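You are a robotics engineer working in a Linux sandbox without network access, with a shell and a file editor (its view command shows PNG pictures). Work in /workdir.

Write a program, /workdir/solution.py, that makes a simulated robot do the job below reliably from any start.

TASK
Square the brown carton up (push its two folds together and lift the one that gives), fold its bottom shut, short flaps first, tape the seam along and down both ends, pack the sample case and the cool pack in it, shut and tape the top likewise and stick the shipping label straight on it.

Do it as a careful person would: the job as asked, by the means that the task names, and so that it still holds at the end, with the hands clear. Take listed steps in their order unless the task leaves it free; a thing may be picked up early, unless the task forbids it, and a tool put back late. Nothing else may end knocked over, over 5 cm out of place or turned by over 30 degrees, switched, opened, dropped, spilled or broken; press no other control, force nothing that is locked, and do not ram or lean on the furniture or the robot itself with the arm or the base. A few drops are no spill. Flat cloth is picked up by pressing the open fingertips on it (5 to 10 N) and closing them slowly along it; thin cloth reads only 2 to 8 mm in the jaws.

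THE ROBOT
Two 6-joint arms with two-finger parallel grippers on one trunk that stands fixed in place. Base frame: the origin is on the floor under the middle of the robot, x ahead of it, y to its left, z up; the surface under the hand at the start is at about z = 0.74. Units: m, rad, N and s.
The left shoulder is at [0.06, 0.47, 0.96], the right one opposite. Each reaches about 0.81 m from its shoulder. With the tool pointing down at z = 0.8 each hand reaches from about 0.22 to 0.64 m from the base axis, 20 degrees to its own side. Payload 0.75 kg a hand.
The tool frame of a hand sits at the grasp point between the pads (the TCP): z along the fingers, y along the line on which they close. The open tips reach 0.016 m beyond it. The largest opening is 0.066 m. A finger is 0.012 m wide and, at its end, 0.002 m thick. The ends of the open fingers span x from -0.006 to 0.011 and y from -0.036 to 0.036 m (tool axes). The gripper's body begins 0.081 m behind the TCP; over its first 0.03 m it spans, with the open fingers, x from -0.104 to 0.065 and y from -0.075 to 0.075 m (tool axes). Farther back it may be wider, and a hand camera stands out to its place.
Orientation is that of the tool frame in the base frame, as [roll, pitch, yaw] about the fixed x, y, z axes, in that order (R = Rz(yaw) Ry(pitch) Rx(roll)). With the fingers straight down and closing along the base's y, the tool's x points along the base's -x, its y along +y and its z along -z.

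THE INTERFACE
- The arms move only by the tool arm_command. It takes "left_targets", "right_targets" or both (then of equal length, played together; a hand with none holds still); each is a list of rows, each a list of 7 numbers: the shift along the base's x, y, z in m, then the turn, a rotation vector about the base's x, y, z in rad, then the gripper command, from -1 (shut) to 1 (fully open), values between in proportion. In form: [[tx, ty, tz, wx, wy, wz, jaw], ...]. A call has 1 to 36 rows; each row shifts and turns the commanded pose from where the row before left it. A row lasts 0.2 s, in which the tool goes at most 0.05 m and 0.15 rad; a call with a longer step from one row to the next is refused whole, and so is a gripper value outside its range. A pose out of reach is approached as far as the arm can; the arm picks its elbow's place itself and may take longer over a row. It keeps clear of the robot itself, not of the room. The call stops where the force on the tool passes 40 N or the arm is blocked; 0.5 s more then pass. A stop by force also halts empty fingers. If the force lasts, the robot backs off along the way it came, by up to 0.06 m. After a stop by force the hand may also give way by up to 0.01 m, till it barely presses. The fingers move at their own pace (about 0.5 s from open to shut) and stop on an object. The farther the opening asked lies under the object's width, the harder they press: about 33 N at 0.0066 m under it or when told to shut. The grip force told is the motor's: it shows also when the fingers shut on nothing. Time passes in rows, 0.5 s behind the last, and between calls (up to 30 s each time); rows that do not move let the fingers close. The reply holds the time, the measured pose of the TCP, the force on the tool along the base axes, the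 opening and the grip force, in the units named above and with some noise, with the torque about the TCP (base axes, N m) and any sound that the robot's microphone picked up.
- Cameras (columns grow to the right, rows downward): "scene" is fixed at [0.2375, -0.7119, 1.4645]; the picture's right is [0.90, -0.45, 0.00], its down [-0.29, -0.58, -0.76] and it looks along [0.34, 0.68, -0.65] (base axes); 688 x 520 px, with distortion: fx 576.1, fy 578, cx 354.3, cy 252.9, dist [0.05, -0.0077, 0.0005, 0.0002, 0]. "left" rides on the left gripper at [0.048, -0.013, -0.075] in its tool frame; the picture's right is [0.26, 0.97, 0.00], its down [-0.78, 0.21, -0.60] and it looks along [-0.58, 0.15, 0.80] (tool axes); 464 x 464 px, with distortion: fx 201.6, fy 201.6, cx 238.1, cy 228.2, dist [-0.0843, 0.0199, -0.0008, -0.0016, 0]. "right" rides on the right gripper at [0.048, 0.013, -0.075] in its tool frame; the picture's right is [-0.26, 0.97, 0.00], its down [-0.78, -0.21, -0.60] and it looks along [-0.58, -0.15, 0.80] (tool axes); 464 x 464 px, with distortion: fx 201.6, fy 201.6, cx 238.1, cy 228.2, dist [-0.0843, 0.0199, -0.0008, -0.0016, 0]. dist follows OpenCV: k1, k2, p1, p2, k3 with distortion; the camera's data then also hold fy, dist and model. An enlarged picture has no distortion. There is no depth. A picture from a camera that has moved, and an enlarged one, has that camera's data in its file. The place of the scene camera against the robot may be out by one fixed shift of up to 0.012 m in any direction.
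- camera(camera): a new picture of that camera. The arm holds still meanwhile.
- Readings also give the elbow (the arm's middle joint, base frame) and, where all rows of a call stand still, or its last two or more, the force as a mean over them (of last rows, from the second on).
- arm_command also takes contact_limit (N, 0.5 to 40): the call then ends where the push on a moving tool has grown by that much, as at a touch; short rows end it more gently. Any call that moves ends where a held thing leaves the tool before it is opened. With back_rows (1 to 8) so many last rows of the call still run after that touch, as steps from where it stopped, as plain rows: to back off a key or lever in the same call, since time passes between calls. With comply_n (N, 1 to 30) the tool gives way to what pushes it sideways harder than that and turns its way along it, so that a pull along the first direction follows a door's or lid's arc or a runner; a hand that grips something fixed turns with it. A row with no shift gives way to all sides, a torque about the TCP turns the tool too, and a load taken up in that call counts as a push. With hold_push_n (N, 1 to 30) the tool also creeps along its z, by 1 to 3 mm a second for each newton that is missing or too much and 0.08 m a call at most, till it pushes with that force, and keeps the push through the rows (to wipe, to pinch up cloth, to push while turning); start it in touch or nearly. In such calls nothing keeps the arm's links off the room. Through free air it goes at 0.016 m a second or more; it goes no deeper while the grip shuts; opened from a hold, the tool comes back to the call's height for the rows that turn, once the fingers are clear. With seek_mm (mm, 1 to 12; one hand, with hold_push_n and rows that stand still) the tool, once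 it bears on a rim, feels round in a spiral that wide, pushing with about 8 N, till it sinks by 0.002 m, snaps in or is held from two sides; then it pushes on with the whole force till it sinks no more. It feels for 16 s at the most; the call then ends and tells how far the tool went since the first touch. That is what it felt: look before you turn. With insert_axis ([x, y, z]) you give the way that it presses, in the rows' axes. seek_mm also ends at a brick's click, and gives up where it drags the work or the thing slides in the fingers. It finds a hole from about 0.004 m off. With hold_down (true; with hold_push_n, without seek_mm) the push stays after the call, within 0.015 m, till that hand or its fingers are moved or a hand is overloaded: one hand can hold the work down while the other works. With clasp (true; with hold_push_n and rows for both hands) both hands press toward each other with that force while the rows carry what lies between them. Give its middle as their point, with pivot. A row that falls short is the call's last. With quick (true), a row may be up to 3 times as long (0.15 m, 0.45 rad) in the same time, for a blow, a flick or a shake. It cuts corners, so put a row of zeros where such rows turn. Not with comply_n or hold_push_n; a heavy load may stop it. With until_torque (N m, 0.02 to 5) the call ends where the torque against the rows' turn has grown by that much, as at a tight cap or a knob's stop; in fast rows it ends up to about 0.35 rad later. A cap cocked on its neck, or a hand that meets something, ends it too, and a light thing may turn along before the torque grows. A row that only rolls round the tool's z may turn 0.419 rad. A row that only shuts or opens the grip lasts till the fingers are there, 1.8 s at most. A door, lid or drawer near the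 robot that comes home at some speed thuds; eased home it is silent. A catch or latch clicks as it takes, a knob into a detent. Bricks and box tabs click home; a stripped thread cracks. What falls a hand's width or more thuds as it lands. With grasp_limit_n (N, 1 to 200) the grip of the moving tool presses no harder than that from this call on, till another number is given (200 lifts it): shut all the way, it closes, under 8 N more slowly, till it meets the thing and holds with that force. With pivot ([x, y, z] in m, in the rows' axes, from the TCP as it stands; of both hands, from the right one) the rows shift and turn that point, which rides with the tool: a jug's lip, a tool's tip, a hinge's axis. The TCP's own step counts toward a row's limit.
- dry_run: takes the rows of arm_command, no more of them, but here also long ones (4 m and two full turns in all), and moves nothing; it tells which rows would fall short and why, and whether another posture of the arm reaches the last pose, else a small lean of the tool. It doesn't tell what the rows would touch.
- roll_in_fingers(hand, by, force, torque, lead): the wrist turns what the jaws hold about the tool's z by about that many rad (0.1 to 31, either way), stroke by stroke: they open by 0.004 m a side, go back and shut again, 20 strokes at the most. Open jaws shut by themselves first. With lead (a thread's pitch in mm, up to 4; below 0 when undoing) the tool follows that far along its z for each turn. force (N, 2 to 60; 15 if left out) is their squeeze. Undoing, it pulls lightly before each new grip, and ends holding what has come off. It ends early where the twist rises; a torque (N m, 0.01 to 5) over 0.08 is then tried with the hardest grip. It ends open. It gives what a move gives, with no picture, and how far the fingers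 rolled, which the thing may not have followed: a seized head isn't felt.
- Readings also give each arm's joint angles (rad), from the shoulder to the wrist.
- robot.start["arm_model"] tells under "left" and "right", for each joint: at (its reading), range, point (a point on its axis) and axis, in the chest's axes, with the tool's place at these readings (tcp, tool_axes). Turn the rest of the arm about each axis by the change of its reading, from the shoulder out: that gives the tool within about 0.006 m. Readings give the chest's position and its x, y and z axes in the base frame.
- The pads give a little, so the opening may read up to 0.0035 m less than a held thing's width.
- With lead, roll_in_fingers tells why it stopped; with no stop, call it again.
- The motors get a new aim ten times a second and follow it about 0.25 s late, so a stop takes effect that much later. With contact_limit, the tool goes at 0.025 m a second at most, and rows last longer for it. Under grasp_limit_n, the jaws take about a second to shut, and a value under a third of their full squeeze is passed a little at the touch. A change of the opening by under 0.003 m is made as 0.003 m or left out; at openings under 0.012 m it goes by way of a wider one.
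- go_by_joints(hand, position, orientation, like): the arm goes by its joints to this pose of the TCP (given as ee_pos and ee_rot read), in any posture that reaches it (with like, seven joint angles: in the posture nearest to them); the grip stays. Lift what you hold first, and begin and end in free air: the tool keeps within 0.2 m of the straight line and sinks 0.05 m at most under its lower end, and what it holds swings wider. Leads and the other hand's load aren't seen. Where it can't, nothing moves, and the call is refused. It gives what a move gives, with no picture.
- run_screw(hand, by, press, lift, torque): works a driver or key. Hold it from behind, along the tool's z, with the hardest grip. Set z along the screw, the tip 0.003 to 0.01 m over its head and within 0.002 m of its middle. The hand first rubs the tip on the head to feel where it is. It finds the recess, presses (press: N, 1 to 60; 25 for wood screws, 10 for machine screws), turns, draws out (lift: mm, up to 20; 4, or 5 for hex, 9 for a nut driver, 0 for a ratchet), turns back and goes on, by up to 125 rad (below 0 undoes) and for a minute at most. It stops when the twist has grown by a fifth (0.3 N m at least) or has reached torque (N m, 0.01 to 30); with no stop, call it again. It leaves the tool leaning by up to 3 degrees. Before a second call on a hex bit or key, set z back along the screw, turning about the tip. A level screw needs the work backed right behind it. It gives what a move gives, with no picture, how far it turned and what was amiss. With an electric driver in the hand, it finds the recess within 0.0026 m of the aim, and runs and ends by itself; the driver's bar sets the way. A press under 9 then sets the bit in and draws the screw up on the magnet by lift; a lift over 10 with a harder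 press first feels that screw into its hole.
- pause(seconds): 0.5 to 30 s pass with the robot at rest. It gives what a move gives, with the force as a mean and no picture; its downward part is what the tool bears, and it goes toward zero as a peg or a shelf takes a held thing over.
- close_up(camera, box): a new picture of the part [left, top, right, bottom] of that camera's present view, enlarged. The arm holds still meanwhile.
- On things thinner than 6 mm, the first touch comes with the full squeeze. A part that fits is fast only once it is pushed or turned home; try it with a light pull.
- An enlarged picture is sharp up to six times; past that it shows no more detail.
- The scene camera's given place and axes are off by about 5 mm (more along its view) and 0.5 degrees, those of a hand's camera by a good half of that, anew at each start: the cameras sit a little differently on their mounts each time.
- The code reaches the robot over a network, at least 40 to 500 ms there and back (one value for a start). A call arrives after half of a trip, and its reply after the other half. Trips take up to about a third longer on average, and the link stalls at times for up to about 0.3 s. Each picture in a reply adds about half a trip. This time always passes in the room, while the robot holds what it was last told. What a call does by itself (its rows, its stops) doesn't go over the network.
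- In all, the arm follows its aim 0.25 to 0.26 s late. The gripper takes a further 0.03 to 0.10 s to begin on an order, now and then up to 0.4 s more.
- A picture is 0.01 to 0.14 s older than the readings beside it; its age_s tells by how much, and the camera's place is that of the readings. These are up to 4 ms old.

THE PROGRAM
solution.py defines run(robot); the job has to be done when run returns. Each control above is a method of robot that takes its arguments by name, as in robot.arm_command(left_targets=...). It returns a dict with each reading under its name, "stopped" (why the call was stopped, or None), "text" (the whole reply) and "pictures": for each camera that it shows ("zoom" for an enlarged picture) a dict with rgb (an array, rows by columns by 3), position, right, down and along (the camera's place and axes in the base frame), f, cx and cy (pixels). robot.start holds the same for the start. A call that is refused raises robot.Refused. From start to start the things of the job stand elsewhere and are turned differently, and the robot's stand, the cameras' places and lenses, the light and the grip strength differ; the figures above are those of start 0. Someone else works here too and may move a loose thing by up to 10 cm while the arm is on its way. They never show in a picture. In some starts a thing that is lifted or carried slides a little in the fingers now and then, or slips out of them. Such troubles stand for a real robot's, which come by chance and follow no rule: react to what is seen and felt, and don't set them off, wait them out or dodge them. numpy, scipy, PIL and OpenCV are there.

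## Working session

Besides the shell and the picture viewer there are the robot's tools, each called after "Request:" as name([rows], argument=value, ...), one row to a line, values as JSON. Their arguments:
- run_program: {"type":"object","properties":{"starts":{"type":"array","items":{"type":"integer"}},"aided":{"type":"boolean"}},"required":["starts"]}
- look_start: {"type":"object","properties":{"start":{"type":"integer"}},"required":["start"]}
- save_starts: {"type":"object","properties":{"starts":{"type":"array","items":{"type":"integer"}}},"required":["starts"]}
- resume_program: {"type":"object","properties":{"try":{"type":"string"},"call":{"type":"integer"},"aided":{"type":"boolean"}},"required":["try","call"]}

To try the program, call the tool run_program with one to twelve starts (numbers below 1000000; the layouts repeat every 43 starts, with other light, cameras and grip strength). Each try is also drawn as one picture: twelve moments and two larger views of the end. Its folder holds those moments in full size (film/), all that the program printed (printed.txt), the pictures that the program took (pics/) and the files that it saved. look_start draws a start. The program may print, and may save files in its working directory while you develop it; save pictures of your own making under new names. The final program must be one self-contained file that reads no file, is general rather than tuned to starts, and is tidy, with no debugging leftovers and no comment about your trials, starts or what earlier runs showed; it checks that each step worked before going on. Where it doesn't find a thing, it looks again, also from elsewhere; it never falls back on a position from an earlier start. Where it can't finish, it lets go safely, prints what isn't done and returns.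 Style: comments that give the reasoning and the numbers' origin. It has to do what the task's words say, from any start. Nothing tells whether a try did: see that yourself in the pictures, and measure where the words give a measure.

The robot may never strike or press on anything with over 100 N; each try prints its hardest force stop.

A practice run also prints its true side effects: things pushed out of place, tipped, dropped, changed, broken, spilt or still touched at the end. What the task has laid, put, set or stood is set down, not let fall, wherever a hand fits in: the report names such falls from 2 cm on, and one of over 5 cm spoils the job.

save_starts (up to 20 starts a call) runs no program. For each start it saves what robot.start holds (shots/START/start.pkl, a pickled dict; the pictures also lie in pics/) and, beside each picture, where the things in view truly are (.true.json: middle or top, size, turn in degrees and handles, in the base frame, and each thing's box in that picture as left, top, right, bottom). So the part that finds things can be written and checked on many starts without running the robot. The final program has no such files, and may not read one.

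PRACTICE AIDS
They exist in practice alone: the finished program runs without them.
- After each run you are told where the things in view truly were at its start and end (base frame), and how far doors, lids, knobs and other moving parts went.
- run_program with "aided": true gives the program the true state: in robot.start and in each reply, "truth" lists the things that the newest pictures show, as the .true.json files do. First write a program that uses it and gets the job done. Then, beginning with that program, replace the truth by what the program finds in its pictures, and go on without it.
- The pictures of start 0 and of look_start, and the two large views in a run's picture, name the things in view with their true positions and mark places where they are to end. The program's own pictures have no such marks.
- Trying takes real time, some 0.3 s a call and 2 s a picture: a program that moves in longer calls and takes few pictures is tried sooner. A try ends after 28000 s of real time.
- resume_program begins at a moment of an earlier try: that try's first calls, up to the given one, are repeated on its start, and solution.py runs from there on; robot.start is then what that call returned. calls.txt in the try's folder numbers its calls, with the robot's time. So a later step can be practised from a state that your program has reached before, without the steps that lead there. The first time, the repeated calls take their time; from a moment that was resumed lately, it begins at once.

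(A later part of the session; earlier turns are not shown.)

```bash
cd /workdir; for f in dev/s0.py dev/s1.py dev/s2.py dev/s3.py dev/s4.py dev/s5.py; do echo "#### $f"; cat $f; done
```

```text
#### dev/s0.py
L_,W_,H_,FL=0.21,0.145,0.101,0.074
def tip_pose(p,R,jaw=None,push=ZERO): return Pose(p-TIP*R[:,2],R,jaw,push)
def go(b,targets):
    t={}
    for h,p in targets.items():
        a=b.arm[h]; t[h]=(p,a.solve(p))
    b.swing(t); b.trim(*targets); 
def square(b,C):
    def L(x,z,t,F=(0,0)):
        t=rad(t); return C@tip_pose(V(x,0,z),frame(V(np.sin(t),0,-np.cos(t)),y=Y),-1,V(F[0],0,F[1]))
    def R(x,z,F=(0,0),t=22):
        t=rad(t); return C@tip_pose(V(x,0,z)-.033*V(np.cos(t),0,-np.sin(t)),frame(V(-np.sin(t),0,-np.cos(t)),x=-Y),1,V(F[0],0,F[1]))
    def loc(h,w): return C.R.T@(b.read(h).p-w.p)
    go(b,dict(left=L(-.125,.2,20),right=R(.27,.2)))
    b.settle(dict(left=L(-.118,.02,20),right=R(.265,.02))); b.show('over')
    b.move(dict(left=L(-.118,-.02,20)),contact_limit=4); zl=loc('left',L(0,0,20))[2]
    b.move(dict(right=R(.265,-.02)),contact_limit=4); zr=loc('right',R(0,0))[2]; b.show('down'); print(zl,zr)
    b.move(dict(right=R(.265,zr+.02),left=L(-.118,zl+.01,20)),step=.005); b.trim('left','right')
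    b.settle(dict(right=R(.26,zr+.009),left=L(-.118,zl,20)),step=.005); b.show('up')
    b.move(dict(right=R(.228,zr+.009)),step=.005); b.show('in'); b.carton()
    xc=loc('right',R(0,0))[0]; xl=loc('left',L(0,0,20))[0]; print(xl,xc,loc('right',R(0,zr)))
    def at(th,f,dx=0,down=0,dr=0):
        th=rad(th); d=unit([L_+W_*np.cos(th),W_*np.sin(th)])
        return R(xc-W_+(W_+dr)*np.cos(th)+dx,zr+.004+(W_+dr)*np.sin(th),-f*d-down*V(np.cos(th),np.sin(th)))
    b.move(dict(left=L(xl,zl,20,(6,0)),right=at(2,8))); b.show('squeeze')
    b.move(dict(left=L(xl,zl,20,(13,0)),right=at(10,15)),step=.005); b.show('10'); b.carton()
    b.move(dict(left=[L(xl,zl,20,(11,0)),L(xl,zl,20,(4,0))],right=[at(20,13),at(40,5,0,2)]),step=.01); b.show('40'); b.carton()
    b.move(dict(left=[L(xl+.02*k,zl+.005+.001*k,20+4*k,(2,0)) for k in range(1,6)],right=[at(40+8*k,2,.02*k,4) for k in range(1,6)]),step=.01); b.show('80'); b.carton()
    b.move(dict(left=L(xl+.11,.014,50,(3,0)),right=at(92,2,.11,7)),step=.005); b.show('92'); b.carton()
    b.move(dict(left=[L(xl+.07,.016,50),L(-.12,.12,45),L(-.2,.25,20)],right=[at(98,1,.11,8),at(103,1,.11,8)]),step=.015); b.show('left off'); b.carton()
    b.move(dict(right=[at(t,1,.11,5) for t in (110,118,126,134)]),step=.01); b.show('134'); b.carton()
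    b.pause(8); b.carton()
    b.move(dict(right=[at(t,0,.11,0,d) for t,d in ((126,.002),(116,.003),(106,.004),(96,.006),(86,.012),(76,.03))]+[R(.33,.25)]),step=.01); b.show('back'); b.carton()
def path_between(A,B,lo,hi,clear=.015,n=8):
    """box poses from A to B, the corners (lo..hi in box axes) just clear of the table"""
    corners=V(*[(x,y,z) for x in (lo[0],hi[0]) for y in (lo[1],hi[1]) for z in (lo[2],hi[2])])
    out=[A]
    for k in range(n+1):
        P=A.toward(B,k/n); out.append(P.but(shift=Z*(TABLE+clear-(P@corners)[:,2].min())))
    return out+[B]
def clasp_plan(b,path,n_left,half,jaw=0.0,verbose=True,off=ZERO,phs=(-30,-20,-10,0,10,20,30)):
    """n_left: outward wall normal (box axes) for left hand"""
    mid=path[len(path)//2]; res={}
    for h,s in (('left',1),('right',-1)):
        n=s*n_left; arm=b.arm[h]; best=[]
        down=mid.R.T@(-Z); down=unit(down-n*(down@n))
        for inc in (25,30,35,40):
            for ph in phs:
                d=rot(n*rad(ph))@down; z=-n*np.cos(rad(inc))+d*np.sin(rad(inc))
                for blk in (1,-1):
                    if blk==1 and inc>40: continue
                    R=frame(z,x=blk*d); g=tip_pose(off+n*(half+.006*np.sin(rad(inc))),R,jaw_for(jaw))
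                    poses=[path[0]@g.but(shift=n*.04)]+[P@g for P in path]+[path[-1]@g.but(shift=n*.04)]
                    low=min((p@BODY)[:,2].min() for p in poses)-TABLE
                    for flip in (0,1):
                        q0=arm.solve(poses[0])
                        if flip: q0=wrap(q0*V(1,1,1,1,-1,1)+V(0,0,0,np.pi,0,np.pi))
                        qs,m=arm.follow(poses,q0)
                        best.append((min(m,.3)+min(0,low-.075)*10-.002*abs(inc-35)-.001*abs(ph)-.1*flip,m,low,inc,ph,blk,flip,g,qs))
        best.sort(key=lambda t:-t[0]); res[h]=best[0]
        if verbose:
            for t in best[:2]: print(h,np.round(t[:7],3),np.round(t[8][0],2),np.round(t[8][-1],2))
    return res
def clasp(b,path,n_left,half,force=6,off=ZERO,**kw):
    pl=clasp_plan(b,path,n_left,half,off=off,**kw); N=dict(left=n_left,right=-n_left); G={h:pl[h][7] for h in HANDS}
    pre={h:path[0]@G[h].but(shift=N[h]*.04) for h in HANDS}
    up={h:pre[h].but(shift=.12*Z) for h in HANDS}
    b.swing({h:(up[h],b.arm[h].solve(up[h],pl[h][8][0])) for h in HANDS}); b.trim(*HANDS)
    b.settle({h:[pre[h],path[0]@G[h].but(shift=N[h]*.015)] for h in HANDS}); b.show('pre')
    b.move({h:path[0]@G[h].but(push=-N[h]*force) for h in HANDS},step=.005); b.show('clasped'); b.carton()
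    b.move({h:[P@G[h].but(push=-N[h]*force) for P in path[1:len(path)//2+1]] for h in HANDS},step=.012,turn=.07); b.show('mid'); b.carton(); b.zoom_at(path[0].p,.25)
    b.move({h:[P@G[h].but(push=-N[h]*force) for P in path[len(path)//2+1:]] for h in HANDS},step=.012,turn=.07); b.show('end'); b.carton(); b.zoom_at(path[-1].p,.25)
    b.move({h:[path[-1]@G[h],path[-1]@G[h].but(shift=N[h]*.04)] for h in HANDS},step=.01); b.show('open'); b.carton()
def upright(b,top=None):
    l,r=[V(*b.T[k+' wall']['centre']) for k in HANDS]; d=r-l; c=(l+r)/2
    return placed(c[0],c[1],c[2]+.0505,np.arctan2(d[1],d[0]))
def go2(b,ways):
    t={}
    for h,w in ways.items():
        a=b.arm[h]; c=[]
        for flip in (0,1):
            q0=a.solve(w[0])
            if flip: q0=wrap(q0*V(1,1,1,1,-1,1)+V(0,0,0,np.pi,0,np.pi))
            qs,m=a.follow(w,q0); c.append((min(m,.25)-.05*(q0[4]*a.q[4]<0),m,qs))
        _,m,qs=max(c,key=lambda t:t[0]); print(h,'margin %.2f'%m,np.round(qs[0],2),np.round(qs[-1],2)); t[h]=(w[0],qs[0])
    b.swing(t); b.trim(*ways)
#### dev/s1.py
ROLLER=V(.1415,-.0505,0)
GRASP=Pose(V(-.042,-.017,-.008),frame(-Z,x=-X))
def gun_at(K,x,z,lam,push=(0,0),y=0,grasp=None):
    """tool pose with the roller centre at (x,y,z) of K; travel toward -x"""
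    lam=rad(lam); S=-X
    u=-(np.sin(lam)*S+np.cos(lam)*Z); v=-np.cos(lam)*S+np.sin(lam)*Z
    R=np.column_stack([u,v,np.cross(u,v)]); G=Pose(V(x,y,z)-R@ROLLER,R)
    P=K@G@(grasp or GRASP); P.jaw=-1; P.push=K.R@V(push[0],0,push[1]); return P
def straddle(K,x,z,f=0,t=40,az=0):
    t=rad(t); R=rz(rad(az))@frame(V(np.sin(t),0,-np.cos(t)),x=Z)
    return K@tip_pose(V(x,0,z+.006*np.sin(t)),R,1,-f*Z)
def take_gun(b):
    g=b.T['red tape gun']; G=placed(*g['centre'],rad(g['yaw'])); b.mem['gun']=(G.p,G.R)
    P=(G@GRASP).but(jaw=jaw_for(.05))
    go2(b,dict(right=[P.but(shift=.15*Z),P])); b.settle(dict(right=[P.but(shift=.05*Z),P])); b.show('at gun')
    b.move(dict(right=[P.but(jaw=-1)]*3),grasp_limit_n=200); b.show('grip')
    b.arm['right'].load=(3,GRASP.inv()@V(.03,0,0)); b.arm['right'].point=GRASP.inv()@ROLLER
    b.move(dict(right=[P.but(shift=.03*Z,jaw=-1),P.but(shift=.3*Z,jaw=-1)]),step=.02); b.show('lifted')
def gun_true(b):
    g=b.fresh.get('red tape gun'); print('    gun',g and {k:g[k] for k in ('centre','yaw','tilt','handles') if k in g},[k for k in b.fresh if 'tape' in k and 'gun' not in k])
def gshow(b,tag):
    b.show(tag,['right']); g=b.fresh.get('red tape gun'); s='     Tq%s dR%s'%(b.reply['right_wrist_torque'],np.round(deg(rotvec(b.read('right').R@b.goal('right').R.T)),1))
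    if g:
        d=V(*g['handles'][0])-V(*g['centre']); u=-b.read('right').R[:,0]; w=-b.read('right').R[:,2]
        # handle = centre -.094u -.017v
        a=np.arctan2(d[2],d[0])-np.arctan2(.094,-.017); v=V(np.cos(a),0,np.sin(a)); u=V(np.sin(a),0,-np.cos(a))
        s+=' roller%s lam%.0f'%(np.round(1e3*(upright(b).inv()@roller_true(b))),deg(a))
    print(s,[k for k in b.fresh if 'tape' in k and 'gun' not in k],end=''); b.carton()
    if b.width('right')>.0245 or b.halted: b.zoom_at(upright(b).p,.2); raise SystemExit
def hand_zoom(b,h,p,half=60):
    c=b.pic(h); d=p-c['position']; z=d@c['along']; u=c['cx']+c['f']*(d@c['right'])/z; v=c['cy']+c['f']*(d@c['down'])/z
    return b.zoom(h,np.clip([u-half,v-half,u+half,v+half],0,464))

def yaw_to(b,K,K2):
    g=Pose(V(0,-.0745,.04),frame(-Z,y=Y),jaw_for(.03))
    way=[K@g.but(shift=.07*Z),K@g]+[(K.toward(K2,f)@g).but(shift=.02*Z) for f in (0,.25,.5,.75,1)]
    go2(b,dict(right=way)); b.settle(dict(right=way[:2]))
    b.move(dict(right=[way[1].but(jaw=-1)]*3),grasp_limit_n=15)
    b.move(dict(right=way[2].but(jaw=-1)),step=.01)
    b.move(dict(right=[w.but(jaw=-1) for w in way[3:]]),step=.015,turn=.1)
    b.move(dict(right=(K2@g).but(jaw=-1)),step=.01)
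    b.move(dict(right=[K2@g,K2@g,K2@g.but(shift=.09*Z)])); b.show('off'); b.carton()
def long_flaps(b,K):
    N=dict(left=Y,right=-Y)
    def F(h,phi,t,f=0,gap=0,r=.05):
        n=N[h]; phi,t=rad(phi),rad(t); along=-n*np.sin(phi)+Z*np.cos(phi); out=n*np.cos(phi)+Z*np.sin(phi)
        R=frame(-n*np.sin(t)-Z*np.cos(t),x=Z)
        p=n*.0745+r*along+out*(.002+gap+.006*abs(R[:,0]@out))
        return K@tip_pose(p,R,-1,-out*f)
    seq=[(10,50,1),(20,48,2),(30,46,3),(50,43,3),(70,40,4),(90,38,8)]
    go2(b,{h:[F(h,0,50,0,.04).but(shift=.08*Z),F(h,0,50,0,.015)]+[F(h,*s) for s in seq] for h in HANDS})
    b.settle({h:F(h,0,50,0,.015) for h in HANDS})
    b.move({h:[F(h,*s) for s in seq] for h in HANDS},step=.008); b.show('folded'); b.carton()
    b.pause(10); b.carton()
    b.move({h:[F(h,70,40),F(h,50,43),F(h,30,46,0,.04)] for h in HANDS},step=.01); b.show('off'); b.carton()
def side_hold(K,x,z,f=0,t=45):
    t=rad(t); return K@tip_pose(V(x,.052,z+.006*np.sin(t)),rz(rad(-60))@frame(V(np.sin(t),0,-np.cos(t)),x=Z),-1,-f*Z)

def roller_true(b):
    g=b.fresh['red tape gun']; c=V(*g['centre']); d=V(*g['handles'][0])-c
    w=-b.read('right').R[:,2]; d=unit(d); w=unit(w-d*(w@d)); e=np.cross(w,d)   # d=-(.984u+.178v)
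    u=-.984*d+.178*e; v=-.178*d-.984*e
    return c+.1415*u-.0505*v
def side_hold(K,x,z,f=0,t=48,y=.03,az=-75):
    t=rad(t); return K@tip_pose(V(x,y,z+.006*np.sin(t)),rz(rad(az))@frame(V(np.sin(t),0,-np.cos(t)),x=-Z),-1,-f*Z)
#### dev/s2.py
# ---- generic helpers (prototype of the final steps)
def lean(t,az,up=1):
    """tool axes tilted t from straight down, pointing toward azimuth az; up=1 camera on the upper side"""
    t=rad(t); return rz(rad(az))@frame(V(np.sin(t),0,-np.cos(t)),x=up*V(np.cos(t),0,np.sin(t)))
def dense(w,n=4): return [a.toward(c,k/n) for a,c in zip(w,w[1:]) for k in range(n)]+[w[-1]]
def enter(b,ways):
    t={}
    for h,w in ways.items():
        a=b.arm[h]; c=[]; w=dense(w)
        for flip in (0,1):
            q0=a.solve(w[0])
            if flip: q0=wrap(q0*V(1,1,1,1,-1,1)+V(0,0,0,np.pi,0,np.pi))
            qs,m=a.follow(w,q0); c.append((min(m,.25)-.05*(q0[4]*a.q[4]<0),m,qs))
        _,m,qs=max(c,key=lambda t:t[0]); print('  ',h,'margin %.2f stretch %.3f'%(m,max(a.stretch(p) for p in w)),np.round(qs[0],1),np.round(qs[-1],1)); t[h]=(w[0],qs[0])
        if m<0: raise SystemExit
    b.swing(t); b.trim(*ways)
NOSE=V(*[(.1415+.012*np.cos(a),-.0505+.012*np.sin(a),w) for a in np.arange(0,6.28,.3) for w in (-.029,.026)])
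def roll_up(G,grasp):
    """tool poses that stand the gun from flat (G) on its edge, nose on the table"""
    out=[]; nose=V(.1415,-.0505,-.029)
    for s in np.linspace(0,1,7):
        R=G.R@ry(rad(30*s))@rx(rad(90*s)); P=Pose(G@nose-R@nose,R)
        out.append((P.but(shift=Z*(TABLE-(P@NOSE)[:,2].min()))@grasp).but(jaw=-1))
    return out
def gun_in_hand(b):
    g=b.fresh['red tape gun']; c=V(*g['centre']); d=unit(V(*g['handles'][0])-c); T=b.read('right')
    w=-T.R[:,2]; w=unit(w-d*(w@d)); e=np.cross(w,d); u=-.984*d+.178*e; v=-.178*d-.984*e
    b.grasp=Pose(c,np.column_stack([unit(u),unit(v),w])).inv()@T; b.mem['grasp']=(b.grasp.p,b.grasp.R)
    print('   grasp',np.round(1e3*b.grasp.p),np.round(deg(rotvec(GRASP.R@b.grasp.R.T)),1))
    b.arm['right'].load=(3,b.grasp.inv()@V(.03,0,0)); b.arm['right'].point=b.grasp.inv()@ROLLER
def take_gun(b,limit=200):
    g=b.T['red tape gun']; G=placed(*g['centre'],rad(g['yaw'])); b.mem['gun']=(G.p,G.R)
    P=(G@GRASP).but(jaw=jaw_for(.05)); up=roll_up(G,GRASP); top=up[-1].but(shift=.2*Z)
    enter(b,dict(right=[P.but(shift=.2*Z)]+up+[top])); b.settle(dict(right=[P.but(shift=.05*Z),P]))
    b.move(dict(right=[P.but(jaw=-1)]*4),grasp_limit_n=limit); b.show('grip',['right'])
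    b.arm['right'].load=(2,ZERO); b.move(dict(right=up),step=.02,turn=.08)
    b.arm['right'].load=(3,GRASP.inv()@V(.03,0,0)); b.move(dict(right=top)); gun_in_hand(b)
def return_gun(b):
    G=Pose(*b.mem['gun']); way=roll_up(G,b.grasp)[::-1]
    enter(b,dict(right=[way[0].but(shift=.2*Z)]+way)); b.settle(dict(right=way[0].but(shift=.02*Z))); b.move(dict(right=way[0]),step=.005)
    b.arm['right'].load=(2,ZERO); b.move(dict(right=way[1:]),step=.02,turn=.08)
    b.arm['right'].load=(0,ZERO); b.arm['right'].point=TIP*Z; P=way[-1].but(jaw=jaw_for(.055))
    b.move(dict(right=[P,P,P,P.but(shift=.04*Z),P.but(shift=.25*Z)])); print('   gun',b.fresh.get('red tape gun',{}).get('centre'),G.p)
def stroke(b,K,held=False):
    def G(x,z,l,p=(0,0),tw=0):
        K2=placed(*(K@V(x,0,z)),np.clip(K.yaw,rad(-5),0)); a=rotvec(b.grasp.R@GRASP.R.T)[2]; R=rz(a)@GRASP.R; P=gun_at(K2,0,0,l,p,grasp=Pose(ROLLER-R@(b.grasp.inv()@ROLLER),R)); P.R=rot(K2.R@Y*rad(tw))@P.R; return P
    def sh(tag):
        h=[l for l in b.reply['text'].split('\n') if 'heard' in l]
        print('[%d] %s Tq%.2f w%.1f'%(b.n,tag,V(*b.reply['right_wrist_torque'])@K.R@Y,1e3*b.width('right')),np.round(1e3*(K.inv()@roller_true(b))),h,end=''); b.carton()
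        if b.halted: raise SystemExit
    S=lambda z,f=0,fx=0: straddle(K,-.078,z,f,az=-28,t=48 if K.p[2]>.88 else 42).but(push=K.R@V(fx,0,-f))
    if not held:
      enter(b,dict(left=[S(.12),S(0)]))
      b.settle(dict(left=S(.055)))
      b.move(dict(left=[S(z,f) for z,f in ((.025,3),(.012,6),(.003,8),(.002,14))]),step=.005); b.show('press',['left']); b.carton()
    enter(b,dict(right=[G(.15,.08,-10),G(.14,-.046,-10),G(.121,-.046,-10,tw=20),G(.121,0,-10,tw=20),G(.1,.014,-3),G(-.035,.014,0),G(-.1,.014,47),G(-.125,-.046,47,tw=-20),G(-.121,-.046,28)]))
    b.settle(dict(right=[G(.145,-.056,-10),G(.133,-.046,-10)]),step=.015); gun_in_hand(b)
    tw=np.interp(b.reply['right_gripper_force'],[20,26,33],[17,10,5])
    b.move(dict(right=[G(.121,-.046,-10),G(.121,-.046,-10,(-4,0),tw)],left=[S(.002,14),S(.002,14,3)]),step=.005,turn=.05); sh('far')
    b.move(dict(right=G(.121,.001,-10,(-4,0),tw+2)),step=.005); sh('up')
    b.move(dict(right=[G(.121,.003,-10),G(.121,.02,-5)],left=S(.002,14)),step=.005,turn=.06); sh('clear'); gun_in_hand(b)
    b.settle(dict(right=G(.1,.02,-3))); b.move(dict(right=[G(.1,.014,-3),G(.098,.014,-3,(-1,-7))]),step=.004); sh('down')
    b.move(dict(right=[G(.07,.014,5,(0,-7)),G(-.035,.014,5,(0,-7))]),step=.008); sh('top')
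    b.move(dict(left=[S(.002),S(.04),S(.08).but(shift=K.R@V(0,.14,0),jaw=-1)]))
    b.move(dict(right=[G(-.07,.014,25,(0,-7)),G(-.095,.014,40,(0,-6),-tw/2)]),step=.008,turn=.06); sh('edge')
    enter(b,dict(left=[side_hold(K,.02,.08,y=.12),side_hold(K,.02,.03),side_hold(K,.02,0)]))
    b.settle(dict(left=side_hold(K,.02,.02)))
    b.move(dict(left=[side_hold(K,.02,.002),side_hold(K,.02,.002,16)]),step=.005)
    b.move(dict(right=G(-.104,.014,40,(0,-6),-tw/2)),step=.004); sh('edge2')
    b.move(dict(right=[G(-.106,.018,43),G(-.13,.016,47)]),step=.005,turn=.06); sh('out'); gun_in_hand(b)
    b.move(dict(right=[G(-.128,-.005,47),G(-.121,-.007,47),G(-.121,-.008,47,(4,0),-tw)]),step=.005,turn=.05); sh('near')
    b.move(dict(right=G(-.121,-.048,47,(4,0),-tw)),step=.005); sh('down')
    for l in (36,30,25,20):
        b.move(dict(right=G(-.121,-.048,l,(3,0),-tw+2)),turn=.05); sh('cut%d'%l)
        if b.heard('snap'): break
    b.move(dict(right=[G(-.15,-.04,30),G(-.15,.1,25)]),step=.015); sh('off'); gun_in_hand(b)
    b.move(dict(right=G(-.1,.1,25).but(shift=-.2*Y),left=[side_hold(K,.02,.03),side_hold(K,.02,.12,y=.2)])); b.zoom_at(K.p,.16)
#### dev/s3.py
def top_frame(b):
    K=upright(b); return placed(*K.p,wrap(K.yaw,np.pi))
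def on_flap(K,n,half,s,phi,r,R,f=0,gap=0,inside=False,jaw=-1):
    """fingertip on a flap: n outward normal of its wall, s along the hinge, phi folded inward, r from the hinge"""
    phi=rad(phi); along=-n*np.sin(phi)+Z*np.cos(phi); out=(n*np.cos(phi)+Z*np.sin(phi))*(-1 if inside else 1)
    p=n*half+s+r*along+out*(.002+gap+.006*abs(R[:,0]@out))
    return K@tip_pose(p,R,jaw,-out*f)
def splay(b,K,x=-.045):
    N=dict(left=Y,right=-Y); R=dict(left=lean(36,-65),right=lean(30,90))
    F=lambda h,phi,r,f=0,gap=0: on_flap(K,N[h],.0745,x*X,-phi,r,R[h],f,gap,True)
    seq=[(10,.06,1,.008),(30,.058,2),(50,.055,2),(68,.055,3)]
    enter(b,{h:[F(h,0,.15,0,.02),F(h,0,.06,0,.02)]+[F(h,*s) for s in seq] for h in HANDS})
    b.settle({h:F(h,0,.09,0,.022) for h in HANDS}); b.move({h:F(h,0,.06,0,.022) for h in HANDS},step=.01); b.show('in'); b.carton()
    b.move({h:[F(h,*s) for s in seq] for h in HANDS},step=.008); b.show('splayed'); b.carton(); b.zoom_at(K.p,.2)
    b.pause(6)
    b.move({h:[F(h,50,.06),F(h,35,.07,0,.005),F(h,25,.15)] for h in HANDS},step=.015); b.show('off'); b.carton()
ITEM={'cool pack':V(.14,.052,.034),'sample case':V(.13,.052,.054)}
def item(b,name):
    t=b.T[name]; return placed(*t['centre'],rad(t['yaw']))
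def carry(b,h,name,A,B,g,high,show=True):
    """g: tool in the item's frame"""
    op=g.but(jaw=1); sh=g.but(jaw=-1); back=lambda P,d: P.but(shift=-d*P.R[:,2])
    upA=A.but(shift=Z*(high-A.p[2])); upB=B.but(shift=Z*(high-B.p[2]))
    enter(b,{h:[upA@op,A@op,upA@op,upA.toward(upB,.5)@op,upB@op,B@op]})
    b.settle({h:(A@op).but(shift=.04*Z)}); b.settle({h:A@op},step=.01)
    b.move({h:[A@sh]*4},grasp_limit_n=20); b.show('grip',[h]); f0=b.force(h)
    b.arm[h].load=(2,ZERO)
    b.move({h:[(A@sh).but(shift=.03*Z),upA@sh]},step=.02); b.show('up',[h]); print('   ',b.fresh.get(name)); b.pic(h)
    b.move({h:[upA.toward(upB,.5)@sh,upB@sh]})
def main_pack(b,K,name,B,roll):
    size=ITEM[name]; A=item(b,name)
    # left: point the item's x away from the left shoulder
    if (A.R@X)@(A.p-b.arm['left'].shoulder)<0: A=Pose(A.p,A.R@rz(np.pi))
    Q=placed(.275,-.11,TABLE+size[2]/2,rad(-90)); g=Pose(V(0,0,size[2]/2-.008),lean(25,0,-1))
    carry(b,'left',name,A,Q,g,.9)
    P=(Q@g).but(jaw=-1); b.settle(dict(left=P.but(shift=.02*Z))); b.move(dict(left=P.but(shift=-.002*Z)),step=.005); b.arm['left'].load=(0,ZERO); b.show('down',['left']); print('   ',b.fresh.get(name))
    P=P.but(jaw=1); b.move(dict(left=[P,P,P,P.but(shift=.05*Z),P.but(shift=V(0,.15,.15)),P.but(shift=V(.05,.3,.2))]))
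    A=item(b,name); print('   at Q',A.p,deg(A.yaw)); A=placed(*A.p,wrap(A.yaw-rad(90),np.pi)+rad(90))
    g=Pose(V(0,0,size[2]/2-.002),frame(-Z,x=-X)); B=K@Pose(B+V(0,0,-.101+size[2]/2+.026*np.sin(rad(abs(roll)))),rx(rad(roll)))
    carry(b,'right',name,A,B,g,.975)
    P=(B@g).but(jaw=-1); b.settle(dict(right=P.but(shift=-.1*P.R[:,2]))); b.move(dict(right=P.but(shift=-.01*P.R[:,2])),step=.01); b.show('in',['right']); b.carton(); print('   ',b.fresh.get(name))
    b.move(dict(right=P.but(shift=-.002*Z)),step=.004); b.arm['right'].load=(0,ZERO); b.show('down',['right']); b.zoom_at(K.p,.16)
    P=P.but(jaw=jaw_for(.06)); b.move(dict(right=[P,P,P,P.but(shift=-.05*P.R[:,2]),P.but(shift=-.17*P.R[:,2])]),step=.015); b.show('out',['right']); b.carton(); b.pic('right')
    t=b.T[name]; print('   in carton',K.inv()@V(*t['centre']),t['yaw'],t.get('tilt'))
    b.move(dict(right=b.goal('right').but(shift=V(-.05,-.2,.03),jaw=1)))
#### dev/s4.py
def shift(b,K,K2,n,half,lift):
    g=Pose(n*half+.04*Z,frame(-Z,y=np.abs(n)),jaw_for(.035))
    way=[K@g.but(shift=.08*Z),K@g]+[(K.toward(K2,f)@g).but(shift=lift*Z) for f in (0,.25,.5,.75,1)]
    enter(b,dict(right=way)); b.settle(dict(right=way[:2]))
    b.move(dict(right=[way[1].but(jaw=-1)]*4),grasp_limit_n=20)
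    b.move(dict(right=[w.but(jaw=-1) for w in way[2:]]),step=.012,turn=.08)
    b.settle(dict(right=(K2@g).but(jaw=-1)),step=.01); b.show('shifted',['right'])
    b.move(dict(right=[K2@g,K2@g,K2@g.but(shift=.1*Z)])); b.carton()
def shorts(b,K,near):
    K=K.but(shift=-.004*Z); y=.02*(near<130)
    Ln=lambda phi,t,f=0,gap=0: on_flap(K,-X,.107,y*Y,min(phi,near),.045,lean(t,-35,-1),f,gap)
    Rf=lambda phi,t,f=0,gap=0: on_flap(K,X,.107,ZERO,phi,.045,frame(V(0,np.sin(rad(15)),-np.cos(rad(15))),x=-X),f,gap)
    seq=[(10,48,1.5),(25,46,2.5),(40,45,3.5),(55,44,4),(70,42,4.5),(85,41,5),(100,39,5),(115,37,5.5),(128,36,6),(137,36,7),(137,36,7)]
    F=dict(left=Ln,right=Rf)
    enter(b,{h:[F[h](0,48,0,.025).but(shift=.08*Z),F[h](0,48,0,.025)]+[F[h](*s) for s in seq] for h in HANDS})
    b.settle({h:F[h](0,48,0,.022) for h in HANDS}); b.verbose=True
    b.bear({h:[F[h](*s) for s in seq] for h in HANDS},5); b.verbose=False; b.zoom_at(K.p,.2)
    if near<130: b.move(dict(left=b.goal('left').but(push=-18*Z)),step=.005); b.show('anchor'); b.carton()
    b.pause(12)
    off=lambda h:[F[h](100,38),F[h](80,40,0,.01),F[h](70,40,0,.03),F[h](70,40,0,.03).but(shift=.07*Z)]
    if near>130: b.move({h:off(h) for h in HANDS},step=.012); b.carton(); return
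    b.move(dict(right=off('right')),step=.012); b.carton(); K=K.but(shift=.004*Z)
    longs(b,K,['right'],15)
    b.move(dict(left=off('left')),step=.012); b.carton()
    longs(b,K,['left'],8)
def on_long(K,h,phi,t,f=0,gap=0,r=.062): return on_flap(K,dict(left=Y,right=-Y)[h],.0745,-.01*X,phi,r,lean(t,dict(left=-75,right=90)[h]),f,gap)
def longs(b,K,hands,press):
    seq=[(-20,52,1),(0,50,2.5),(15,48,3.5),(30,46,4),(50,43,4.5),(70,41,5),(88,40,5)]
    enter(b,{h:[on_long(K,h,-35,55,0,.05).but(shift=.05*Z),on_long(K,h,-35,55,0,.02)]+[on_long(K,h,*s) for s in seq] for h in hands})
    b.settle({h:on_long(K,h,-35,55,0,.02) for h in hands}); b.verbose=True
    b.bear({h:[on_long(K,h,*s,0,.062-.012*max(0,s[0])/90) for s in seq] for h in hands},4)
    b.move({h:on_long(K,h,90,40,press,0,.05) for h in hands},step=.005); b.verbose=False; b.zoom_at(K.p,.2)
    if b.halted: raise SystemExit
def longs_off(b,K):
    b.pause(10)
    b.move({h:[on_long(K,h,70,41),on_long(K,h,50,43),on_long(K,h,30,46,0,.04).but(shift=K.R@Y*b.arm[h].side*.06+.05*Z)] for h in HANDS},step=.012); b.show('off'); b.carton()
#### dev/s5.py
def lab(b):
    t=b.fresh.get('shipping label'); print('    label',t and {k:t[k] for k in t if k!='name'})
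def label_frame(b):
    t=b.T['shipping label']; return placed(*t['centre'],rad(t['yaw']+90))
def pinch(p=10,az=-90,x=-.049,y=.038):
    z=rz(rad(az))@V(np.cos(rad(p)),0,-np.sin(rad(p))); x_=rz(rad(az))@V(0,-1,0)
    return Pose(V(x,y,0),frame(z,x=x_))
```

```bash
cd /workdir; for f in dev/debug.py dev/lib.py dev/lay.py dev/vis.py dev/off.py dev/t9.py mk.sh res.sh dev/e31.py dev/e36.py dev/e37.py; do echo "#### $f"; cat $f; done
```

```text
#### dev/debug.py
import sys, pickle, copy, time
np.set_printoptions(precision=4, suppress=True, linewidth=200)
class DRig(Rig):
    def __init__(s,robot):
        s.n=0; s.T={}; s.hist=[]; s.states={}; s.mem={}; s.scene=None
        super().__init__(robot); s.note(robot.start)
    def note(s,r):
        if r.get('truth'):
            s.fresh={t['name'].replace('brown carton ',''):t for t in r['truth']}; s.T.update(s.fresh)
    def snap(s): s.states[s.n]=pickle.dumps(dict(arm={h:{k:(('P',v.p,v.R,v.jaw,v.push) if isinstance(v,Pose) else v) for k,v in a.__dict__.items()} for h,a in s.arm.items()},n=s.n,mem=s.mem,scene=s.scene,T=s.T,reply={k:v for k,v in s.reply.items() if k!='pictures'}))
    def restore(s,run,n):
        s.states={k:v for k,v in pickle.load(open(f'/workdir/runs/{run}/states.pkl','rb')).items() if k<=n}
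        d=pickle.loads(s.states[n]); s.n=d['n']; s.mem=d['mem']; s.scene=d['scene']; s.T={**d['T'],**s.T}; s.reply=d['reply']
        for h,a in d['arm'].items(): s.arm[h].__dict__.update({k:(Pose(*v[1:]) if isinstance(v,tuple) and isinstance(v[0],str) else v) for k,v in a.items()})
    def call(s,name,**k):
        s.snap(); r=super().call(name,**k); s.n+=1; s.note(r)
        s.hist.append((name,k,{a:b for a,b in r.items() if a!='pictures'}))
        why=(r.get('stopped') or '')+' '.join(l for l in r['text'].split('\n') if 'out of reach' in l)
        if why and 'as was asked' not in why: print('  STOP',s.n,why[:200])
        return r
    def move(s,ways,**k):
        r=super().move(ways,**k)
        if s.verbose: s.show('  mv '+' '.join(str(np.round(s.goal(h).push).astype(int)) for h in ways),list(ways)); s.carton()
        return r
    verbose=False
    def pic(s,cam='scene'): return s.call('camera',camera=cam)['pictures'][cam]
    def zoom(s,cam,box): return s.call('close_up',camera=cam,box=[int(b) for b in box])['pictures']['zoom']
    def zoom_at(s,p,half=0.2):
        if s.scene is None: s.scene={k:v for k,v in (s.robot.start['pictures'].get('scene') or s.pic()).items() if k!='rgb'}
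        c=s.scene; d=np.asarray(p)-c['position']; z=d@c['along']
        u=c['cx']+c['f']*(d@c['right'])/z; v=c['cy']+c['f']*(d@c['down'])/z; w=half*c['f']/z
        return s.zoom('scene',[max(0,u-w*1.33),max(0,v-w),min(688,u+w*1.33),min(520,v+w)])
    def show(s,tag='',hands=HANDS):
        o='[%d t%.0f] %s'%(s.n,s.reply['t'],tag)
        for h in hands:
            r=s.read(h); g=s.goal(h)
            o+=' |%s p%s e%s F%s w%.0f'%(h[0],np.round(r.p*1e3).astype(int),np.round((r.p-g.p)*1e3).astype(int),np.round(s.force(h)).astype(int),1e3*s.width(h))
        extra=[l[:150] for l in s.reply['text'].split('\n') if not l.startswith(('left','right','chest','t:','stop'))]
        print(re.sub(r' +',' ',o).replace('[ ','['),*extra)
    def carton(s):
        o='    '; c=s.fresh.get('brown carton')
        if c: o+='C%s y%d t%s '%(c['centre'],c['yaw'],c['tilt'])
        for k,t in sorted(s.fresh.items()):
            if 'now' in t and abs(t['now'])>=1 and k not in ('right wall','left wall'): o+=''.join(w[0] for w in k.split()[:2])+':%d '%(t['now'] if k!='back wall' else 180-t['now'])
        print(o)
def run(robot):
    sys.stdout=open('log.txt','w',buffering=1)
    b=DRig(robot)
    try: main(b)
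    except SystemExit: print('GUARD')
    finally:
        b.snap(); pickle.dump(b.hist,open('hist.pkl','wb')); pickle.dump(b.states,open('states.pkl','wb'))
#### dev/lib.py
import pickle,sys,glob
for f in sorted(glob.glob('/workdir/src/[1-8]*.py')): exec(open(f).read())
np.set_printoptions(precision=4, suppress=True, linewidth=200)
def states(run):
    S=pickle.load(open(f'/workdir/runs/{run}/states.pkl','rb')); return {k:pickle.loads(v) for k,v in S.items()}
def P_(v): return Pose(*v[1:])
def raw(rep,h): return Pose(rep[h+'_ee_pos'], Rotation.from_euler('xyz', rep[h+'_ee_rot']).as_matrix())
#### dev/lay.py
import json,pickle,glob,numpy as np
def truth(s):
    T={}
    for c in ['scene','left','right']:
        for t in json.load(open(f'/workdir/shots/{s}/pics/000_{c}.true.json'))['things']: T[t['name'].replace('brown carton ','')]=t
    return T
if __name__=='__main__':
  T=truth(24); print({k:T[k]['size'] for k in ('cold goods tray','label feeder','sample case','cool pack','shipping label')}, T['sample case'], T['shipping label'])
  for s in range(43):
    T=truth(s); o='%2d'%s
    for k in ('brown carton','cold goods tray','sample case','cool pack','shipping label','red tape gun'):
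        t=T.get(k); o+=' | '+('%3d %4d %4d'%(t['centre'][0]*1e3,t['centre'][1]*1e3,t['yaw']) if t else '      -      ')
    print(o)
#### dev/vis.py
def project(c,P):
    d=np.asarray(P,float)-c['position']; z=d@np.asarray(c['along'])
    x=(d@np.asarray(c['right']))/z; y=(d@np.asarray(c['down']))/z
    if 'dist' in c:
        k1,k2,p1,p2,k3=c['dist']; r2=x*x+y*y; g=1+r2*(k1+r2*(k2+r2*k3))
        x,y=x*g+2*p1*x*y+p2*(r2+2*x*x),y*g+p1*(r2+2*y*y)+2*p2*x*y
    return np.stack([c['cx']+c['f']*x,c['cy']+c.get('fy',c['f'])*y],-1)
def rays(c,uv):
    uv=np.asarray(uv,float); x0=(uv[...,0]-c['cx'])/c['f']; y0=(uv[...,1]-c['cy'])/c.get('fy',c['f']); x,y=x0,y0
    if 'dist' in c:
        k1,k2,p1,p2,k3=c['dist']
        for _ in range(12):
            r2=x*x+y*y; g=1+r2*(k1+r2*(k2+r2*k3))
            x,y=(x0-2*p1*x*y-p2*(r2+2*x*x))/g,(y0-p1*(r2+2*y*y)-2*p2*x*y)/g
    return x[...,None]*np.asarray(c['right'])+y[...,None]*np.asarray(c['down'])+np.asarray(c['along'])
def on_level(c,uv,z):
    d=rays(c,uv); return np.asarray(c['position'])+d*((z-c['position'][2])/d[...,2])[...,None]
def ortho(c,O,ex,ey,w,h,res):
    """picture of plane: col along ex, row along ey, centred on O"""
    a,b=np.meshgrid((np.arange(w)-w/2)*res,(np.arange(h)-h/2)*res)
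    uv=project(c,np.asarray(O)+a[...,None]*ex+b[...,None]*ey).astype(np.float32)
    return cv2.remap(c['rgb'],uv[...,0],uv[...,1],cv2.INTER_LINEAR)
#### dev/off.py
exec(open('/workdir/dev/base.py').read()); exec(open('/workdir/dev/vis.py').read())
import json,glob
from PIL import Image, ImageDraw
def load(f):
    c=json.load(open(f[:-4]+'.json')); c={k:(np.array(v) if isinstance(v,list) else v) for k,v in c.items()}
    c['rgb']=np.array(Image.open(f).convert('RGB')); return c
ST=pickle.load(open('/workdir/shots/0/start.pkl','rb'))
KIN={h:Kin(ST['arm_model'][h]) for h in ('left','right')}
def save(a,f='/workdir/pics/s.png'): Image.fromarray(a).save(f)
def truth(s):
    T={}
    for c in ['scene','left','right']:
        for t in json.load(open(f'/workdir/shots/{s}/pics/000_{c}.true.json'))['things']: T[t['name'].replace('brown carton ','')]=t
    return T
def poly(im,c,P,col=(255,0,255),k=1):
    P=np.array(P); Q=np.vstack([np.linspace(P[i],P[(i+1)%len(P)],12) for i in range(len(P))])
    if ((Q-c['position'])@c['along']).min()<0.02: return
    cv2.polylines(im,[np.round(((project(c,Q)+.5)*k-.5)*8).astype(np.int32)],True,col,1,cv2.LINE_AA,3)
def rect(C,yaw,x0,x1,y0,y1,z):
    return [V(C[0],C[1],0)+rz(rad(yaw))@V(x,y,z) for x,y in ((x0,y0),(x1,y0),(x1,y1),(x0,y1))]
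#### dev/t9.py
exec(open('/workdir/dev/lib.py').read()); exec(open('/workdir/dev/s0.py').read())
from lay import truth
La,Ra=Arm('left'),Arm('right')
for s in range(43):
    T=truth(s); t=T.get('brown carton')
    if not t: print(s,'-'); continue
    C=placed(t['centre'][0],t['centre'][1],TABLE,rad(t['yaw']))
    def L(x,z,t): t=rad(t); return C@tip_pose(V(x,0,z),frame(V(np.sin(t),0,-np.cos(t)),y=Y))
    def R(x,z,t=22): t=rad(t); return C@tip_pose(V(x,0,z)-.033*V(np.cos(t),0,-np.sin(t)),frame(V(-np.sin(t),0,-np.cos(t)),x=-Y))
    o='%2d C %3d %4d %4d'%(s,*(1e3*C.p[:2]),t['yaw'])+' L %.2f %.2f R %.2f %.2f'%(La.stretch(L(-.11,0,20)),La.stretch(L(0,.014,50)),Ra.stretch(R(.26,.01)),Ra.stretch(R(.11,.11)))
    for k in ('cold goods tray','sample case','cool pack','label feeder','red tape gun','carton leaflet'):
        u=T.get(k); o+=' |'+k.split()[-1][:4]+(' %4d %4d %4d'%(*(1e3*(C.inv()@V(*u['centre'])))[:2],deg(wrap(rad(u['yaw']-t['yaw'])))) if u else '       -       ')
    print(o)
print(T['carton leaflet'])
#### mk.sh
#!/bin/bash
cd /workdir; cat src/[1-8]*.py dev/debug.py "$@" > solution.py; python3 -m py_compile solution.py
#### res.sh
#!/bin/bash
cd /workdir; L=$(./last.sh); echo $L $(date +%T); cat $L/log.txt; tail -n 8 $L/printed.txt | grep -v '^$'; python3 sheet.py ${1:-3} ${2:-450} $(ls $L/pics/*.png | grep -v /000_) 2>/dev/null
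#### dev/e31.py
def main(b):
    b.restore('057_start24',121)
    K=upright(b); A=K.but(shift=-.0505*Z)
    lo,hi=V(-.109,-.076,-.1245),V(.109,.076,.054)
    B=Pose(V(.42,-.13,TABLE+.109),ry(rad(90))); C=Pose(V(.47,-.13,TABLE+.0555),ry(rad(180)))
    clasp(b,path_between(A,B,lo,hi),Y,.076,off=V(0,0,-.01)); b.pic('left')
    b.move({h:b.goal(h).but(shift=.1*Z) for h in HANDS}); b.pic()
    clasp(b,path_between(B,C,lo,hi),Y,.076,off=V(0,0,-.01))
    b.move({h:b.goal(h).but(shift=.1*Z) for h in HANDS}); b.pic(); b.carton()
#### dev/e36.py
def main(b):
    b.restore('064_start24',334); K=top_frame(b); L=label_frame(b); g=pinch()
    P=(L@g).but(jaw=jaw_for(.03)); back=P.but(shift=-.04*P.R[:,2])
    enter(b,dict(left=[back.but(shift=.12*Z),back,P,P.but(shift=V(-.04,0,.1)),K@g.but(shift=V(0,.03,.05))]))
    b.settle(dict(left=back)); b.settle(dict(left=P),step=.01); b.show('at',['left']); b.pic('left'); b.zoom_at(L.p,.1)
    P=P.but(jaw=-1); b.move(dict(left=[P]*5),grasp_limit_n=20); b.show('grip',['left']); lab(b); b.pic('left'); b.zoom_at(L.p,.1)
    for d in (V(-.005,0,.012),V(-.015,0,.03),V(-.03,0,.07)):
        b.move(dict(left=P.but(shift=d)),step=.005); b.show('up',['left']); lab(b); b.pic('left')
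    b.zoom_at(L.p,.12)
#### dev/e37.py
def main(b):
    b.restore('066_start24',353); K=top_frame(b); T=K@Pose(V(0,.02,.002),np.eye(3)); g=pinch(p=4)
    def Lp(dx,dz): return (T@g.but(shift=V(dx,0,dz))).but(jaw=-1)
    def Rp(x,z,f=0,y=0): return T@tip_pose(V(x,y,z+.002),lean(30,90),-1,-f*Z)
    def sh(t):
        b.show(t); t=b.fresh.get('shipping label'); print('     ',t and (np.round(1e3*(T.inv()@V(*t['centre']))),t['yaw'],t['tilt'],t['foot_top_z'])); b.zoom_at(T.p,.1)
    b.move(dict(left=[b.goal('left').but(shift=.05*Z),Lp(.013,.08)])); b.settle(dict(left=Lp(.013,.05))); sh('over')
    b.move(dict(left=Lp(.012,.036)),step=.004); sh('touch')
    b.move(dict(left=[Lp(.005,.025),Lp(.001,.014)]),step=.004); sh('low')
    enter(b,dict(right=[Rp(.045,.1),Rp(.045,0),Rp(-.045,0)])); b.settle(dict(right=Rp(.045,.02)))
    b.move(dict(right=[Rp(.045,0),Rp(.045,0,6)]),step=.005); sh('pressed')
    b.move(dict(right=Rp(-.005,0,6)),step=.006); sh('stroked')
    P=Lp(.001,.014).but(jaw=jaw_for(.012)); b.move(dict(left=[P]*4)); sh('open')
    b.move(dict(left=[P.but(shift=-.05*P.R[:,2]),P.but(shift=-.12*P.R[:,2]+.05*Z)]),step=.008); sh('left off')
    b.move(dict(right=Rp(-.052,0,6)),step=.006); b.move(dict(right=[Rp(-.052,.03),Rp(-.052,.1,y=-.2)])); sh('done')
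```

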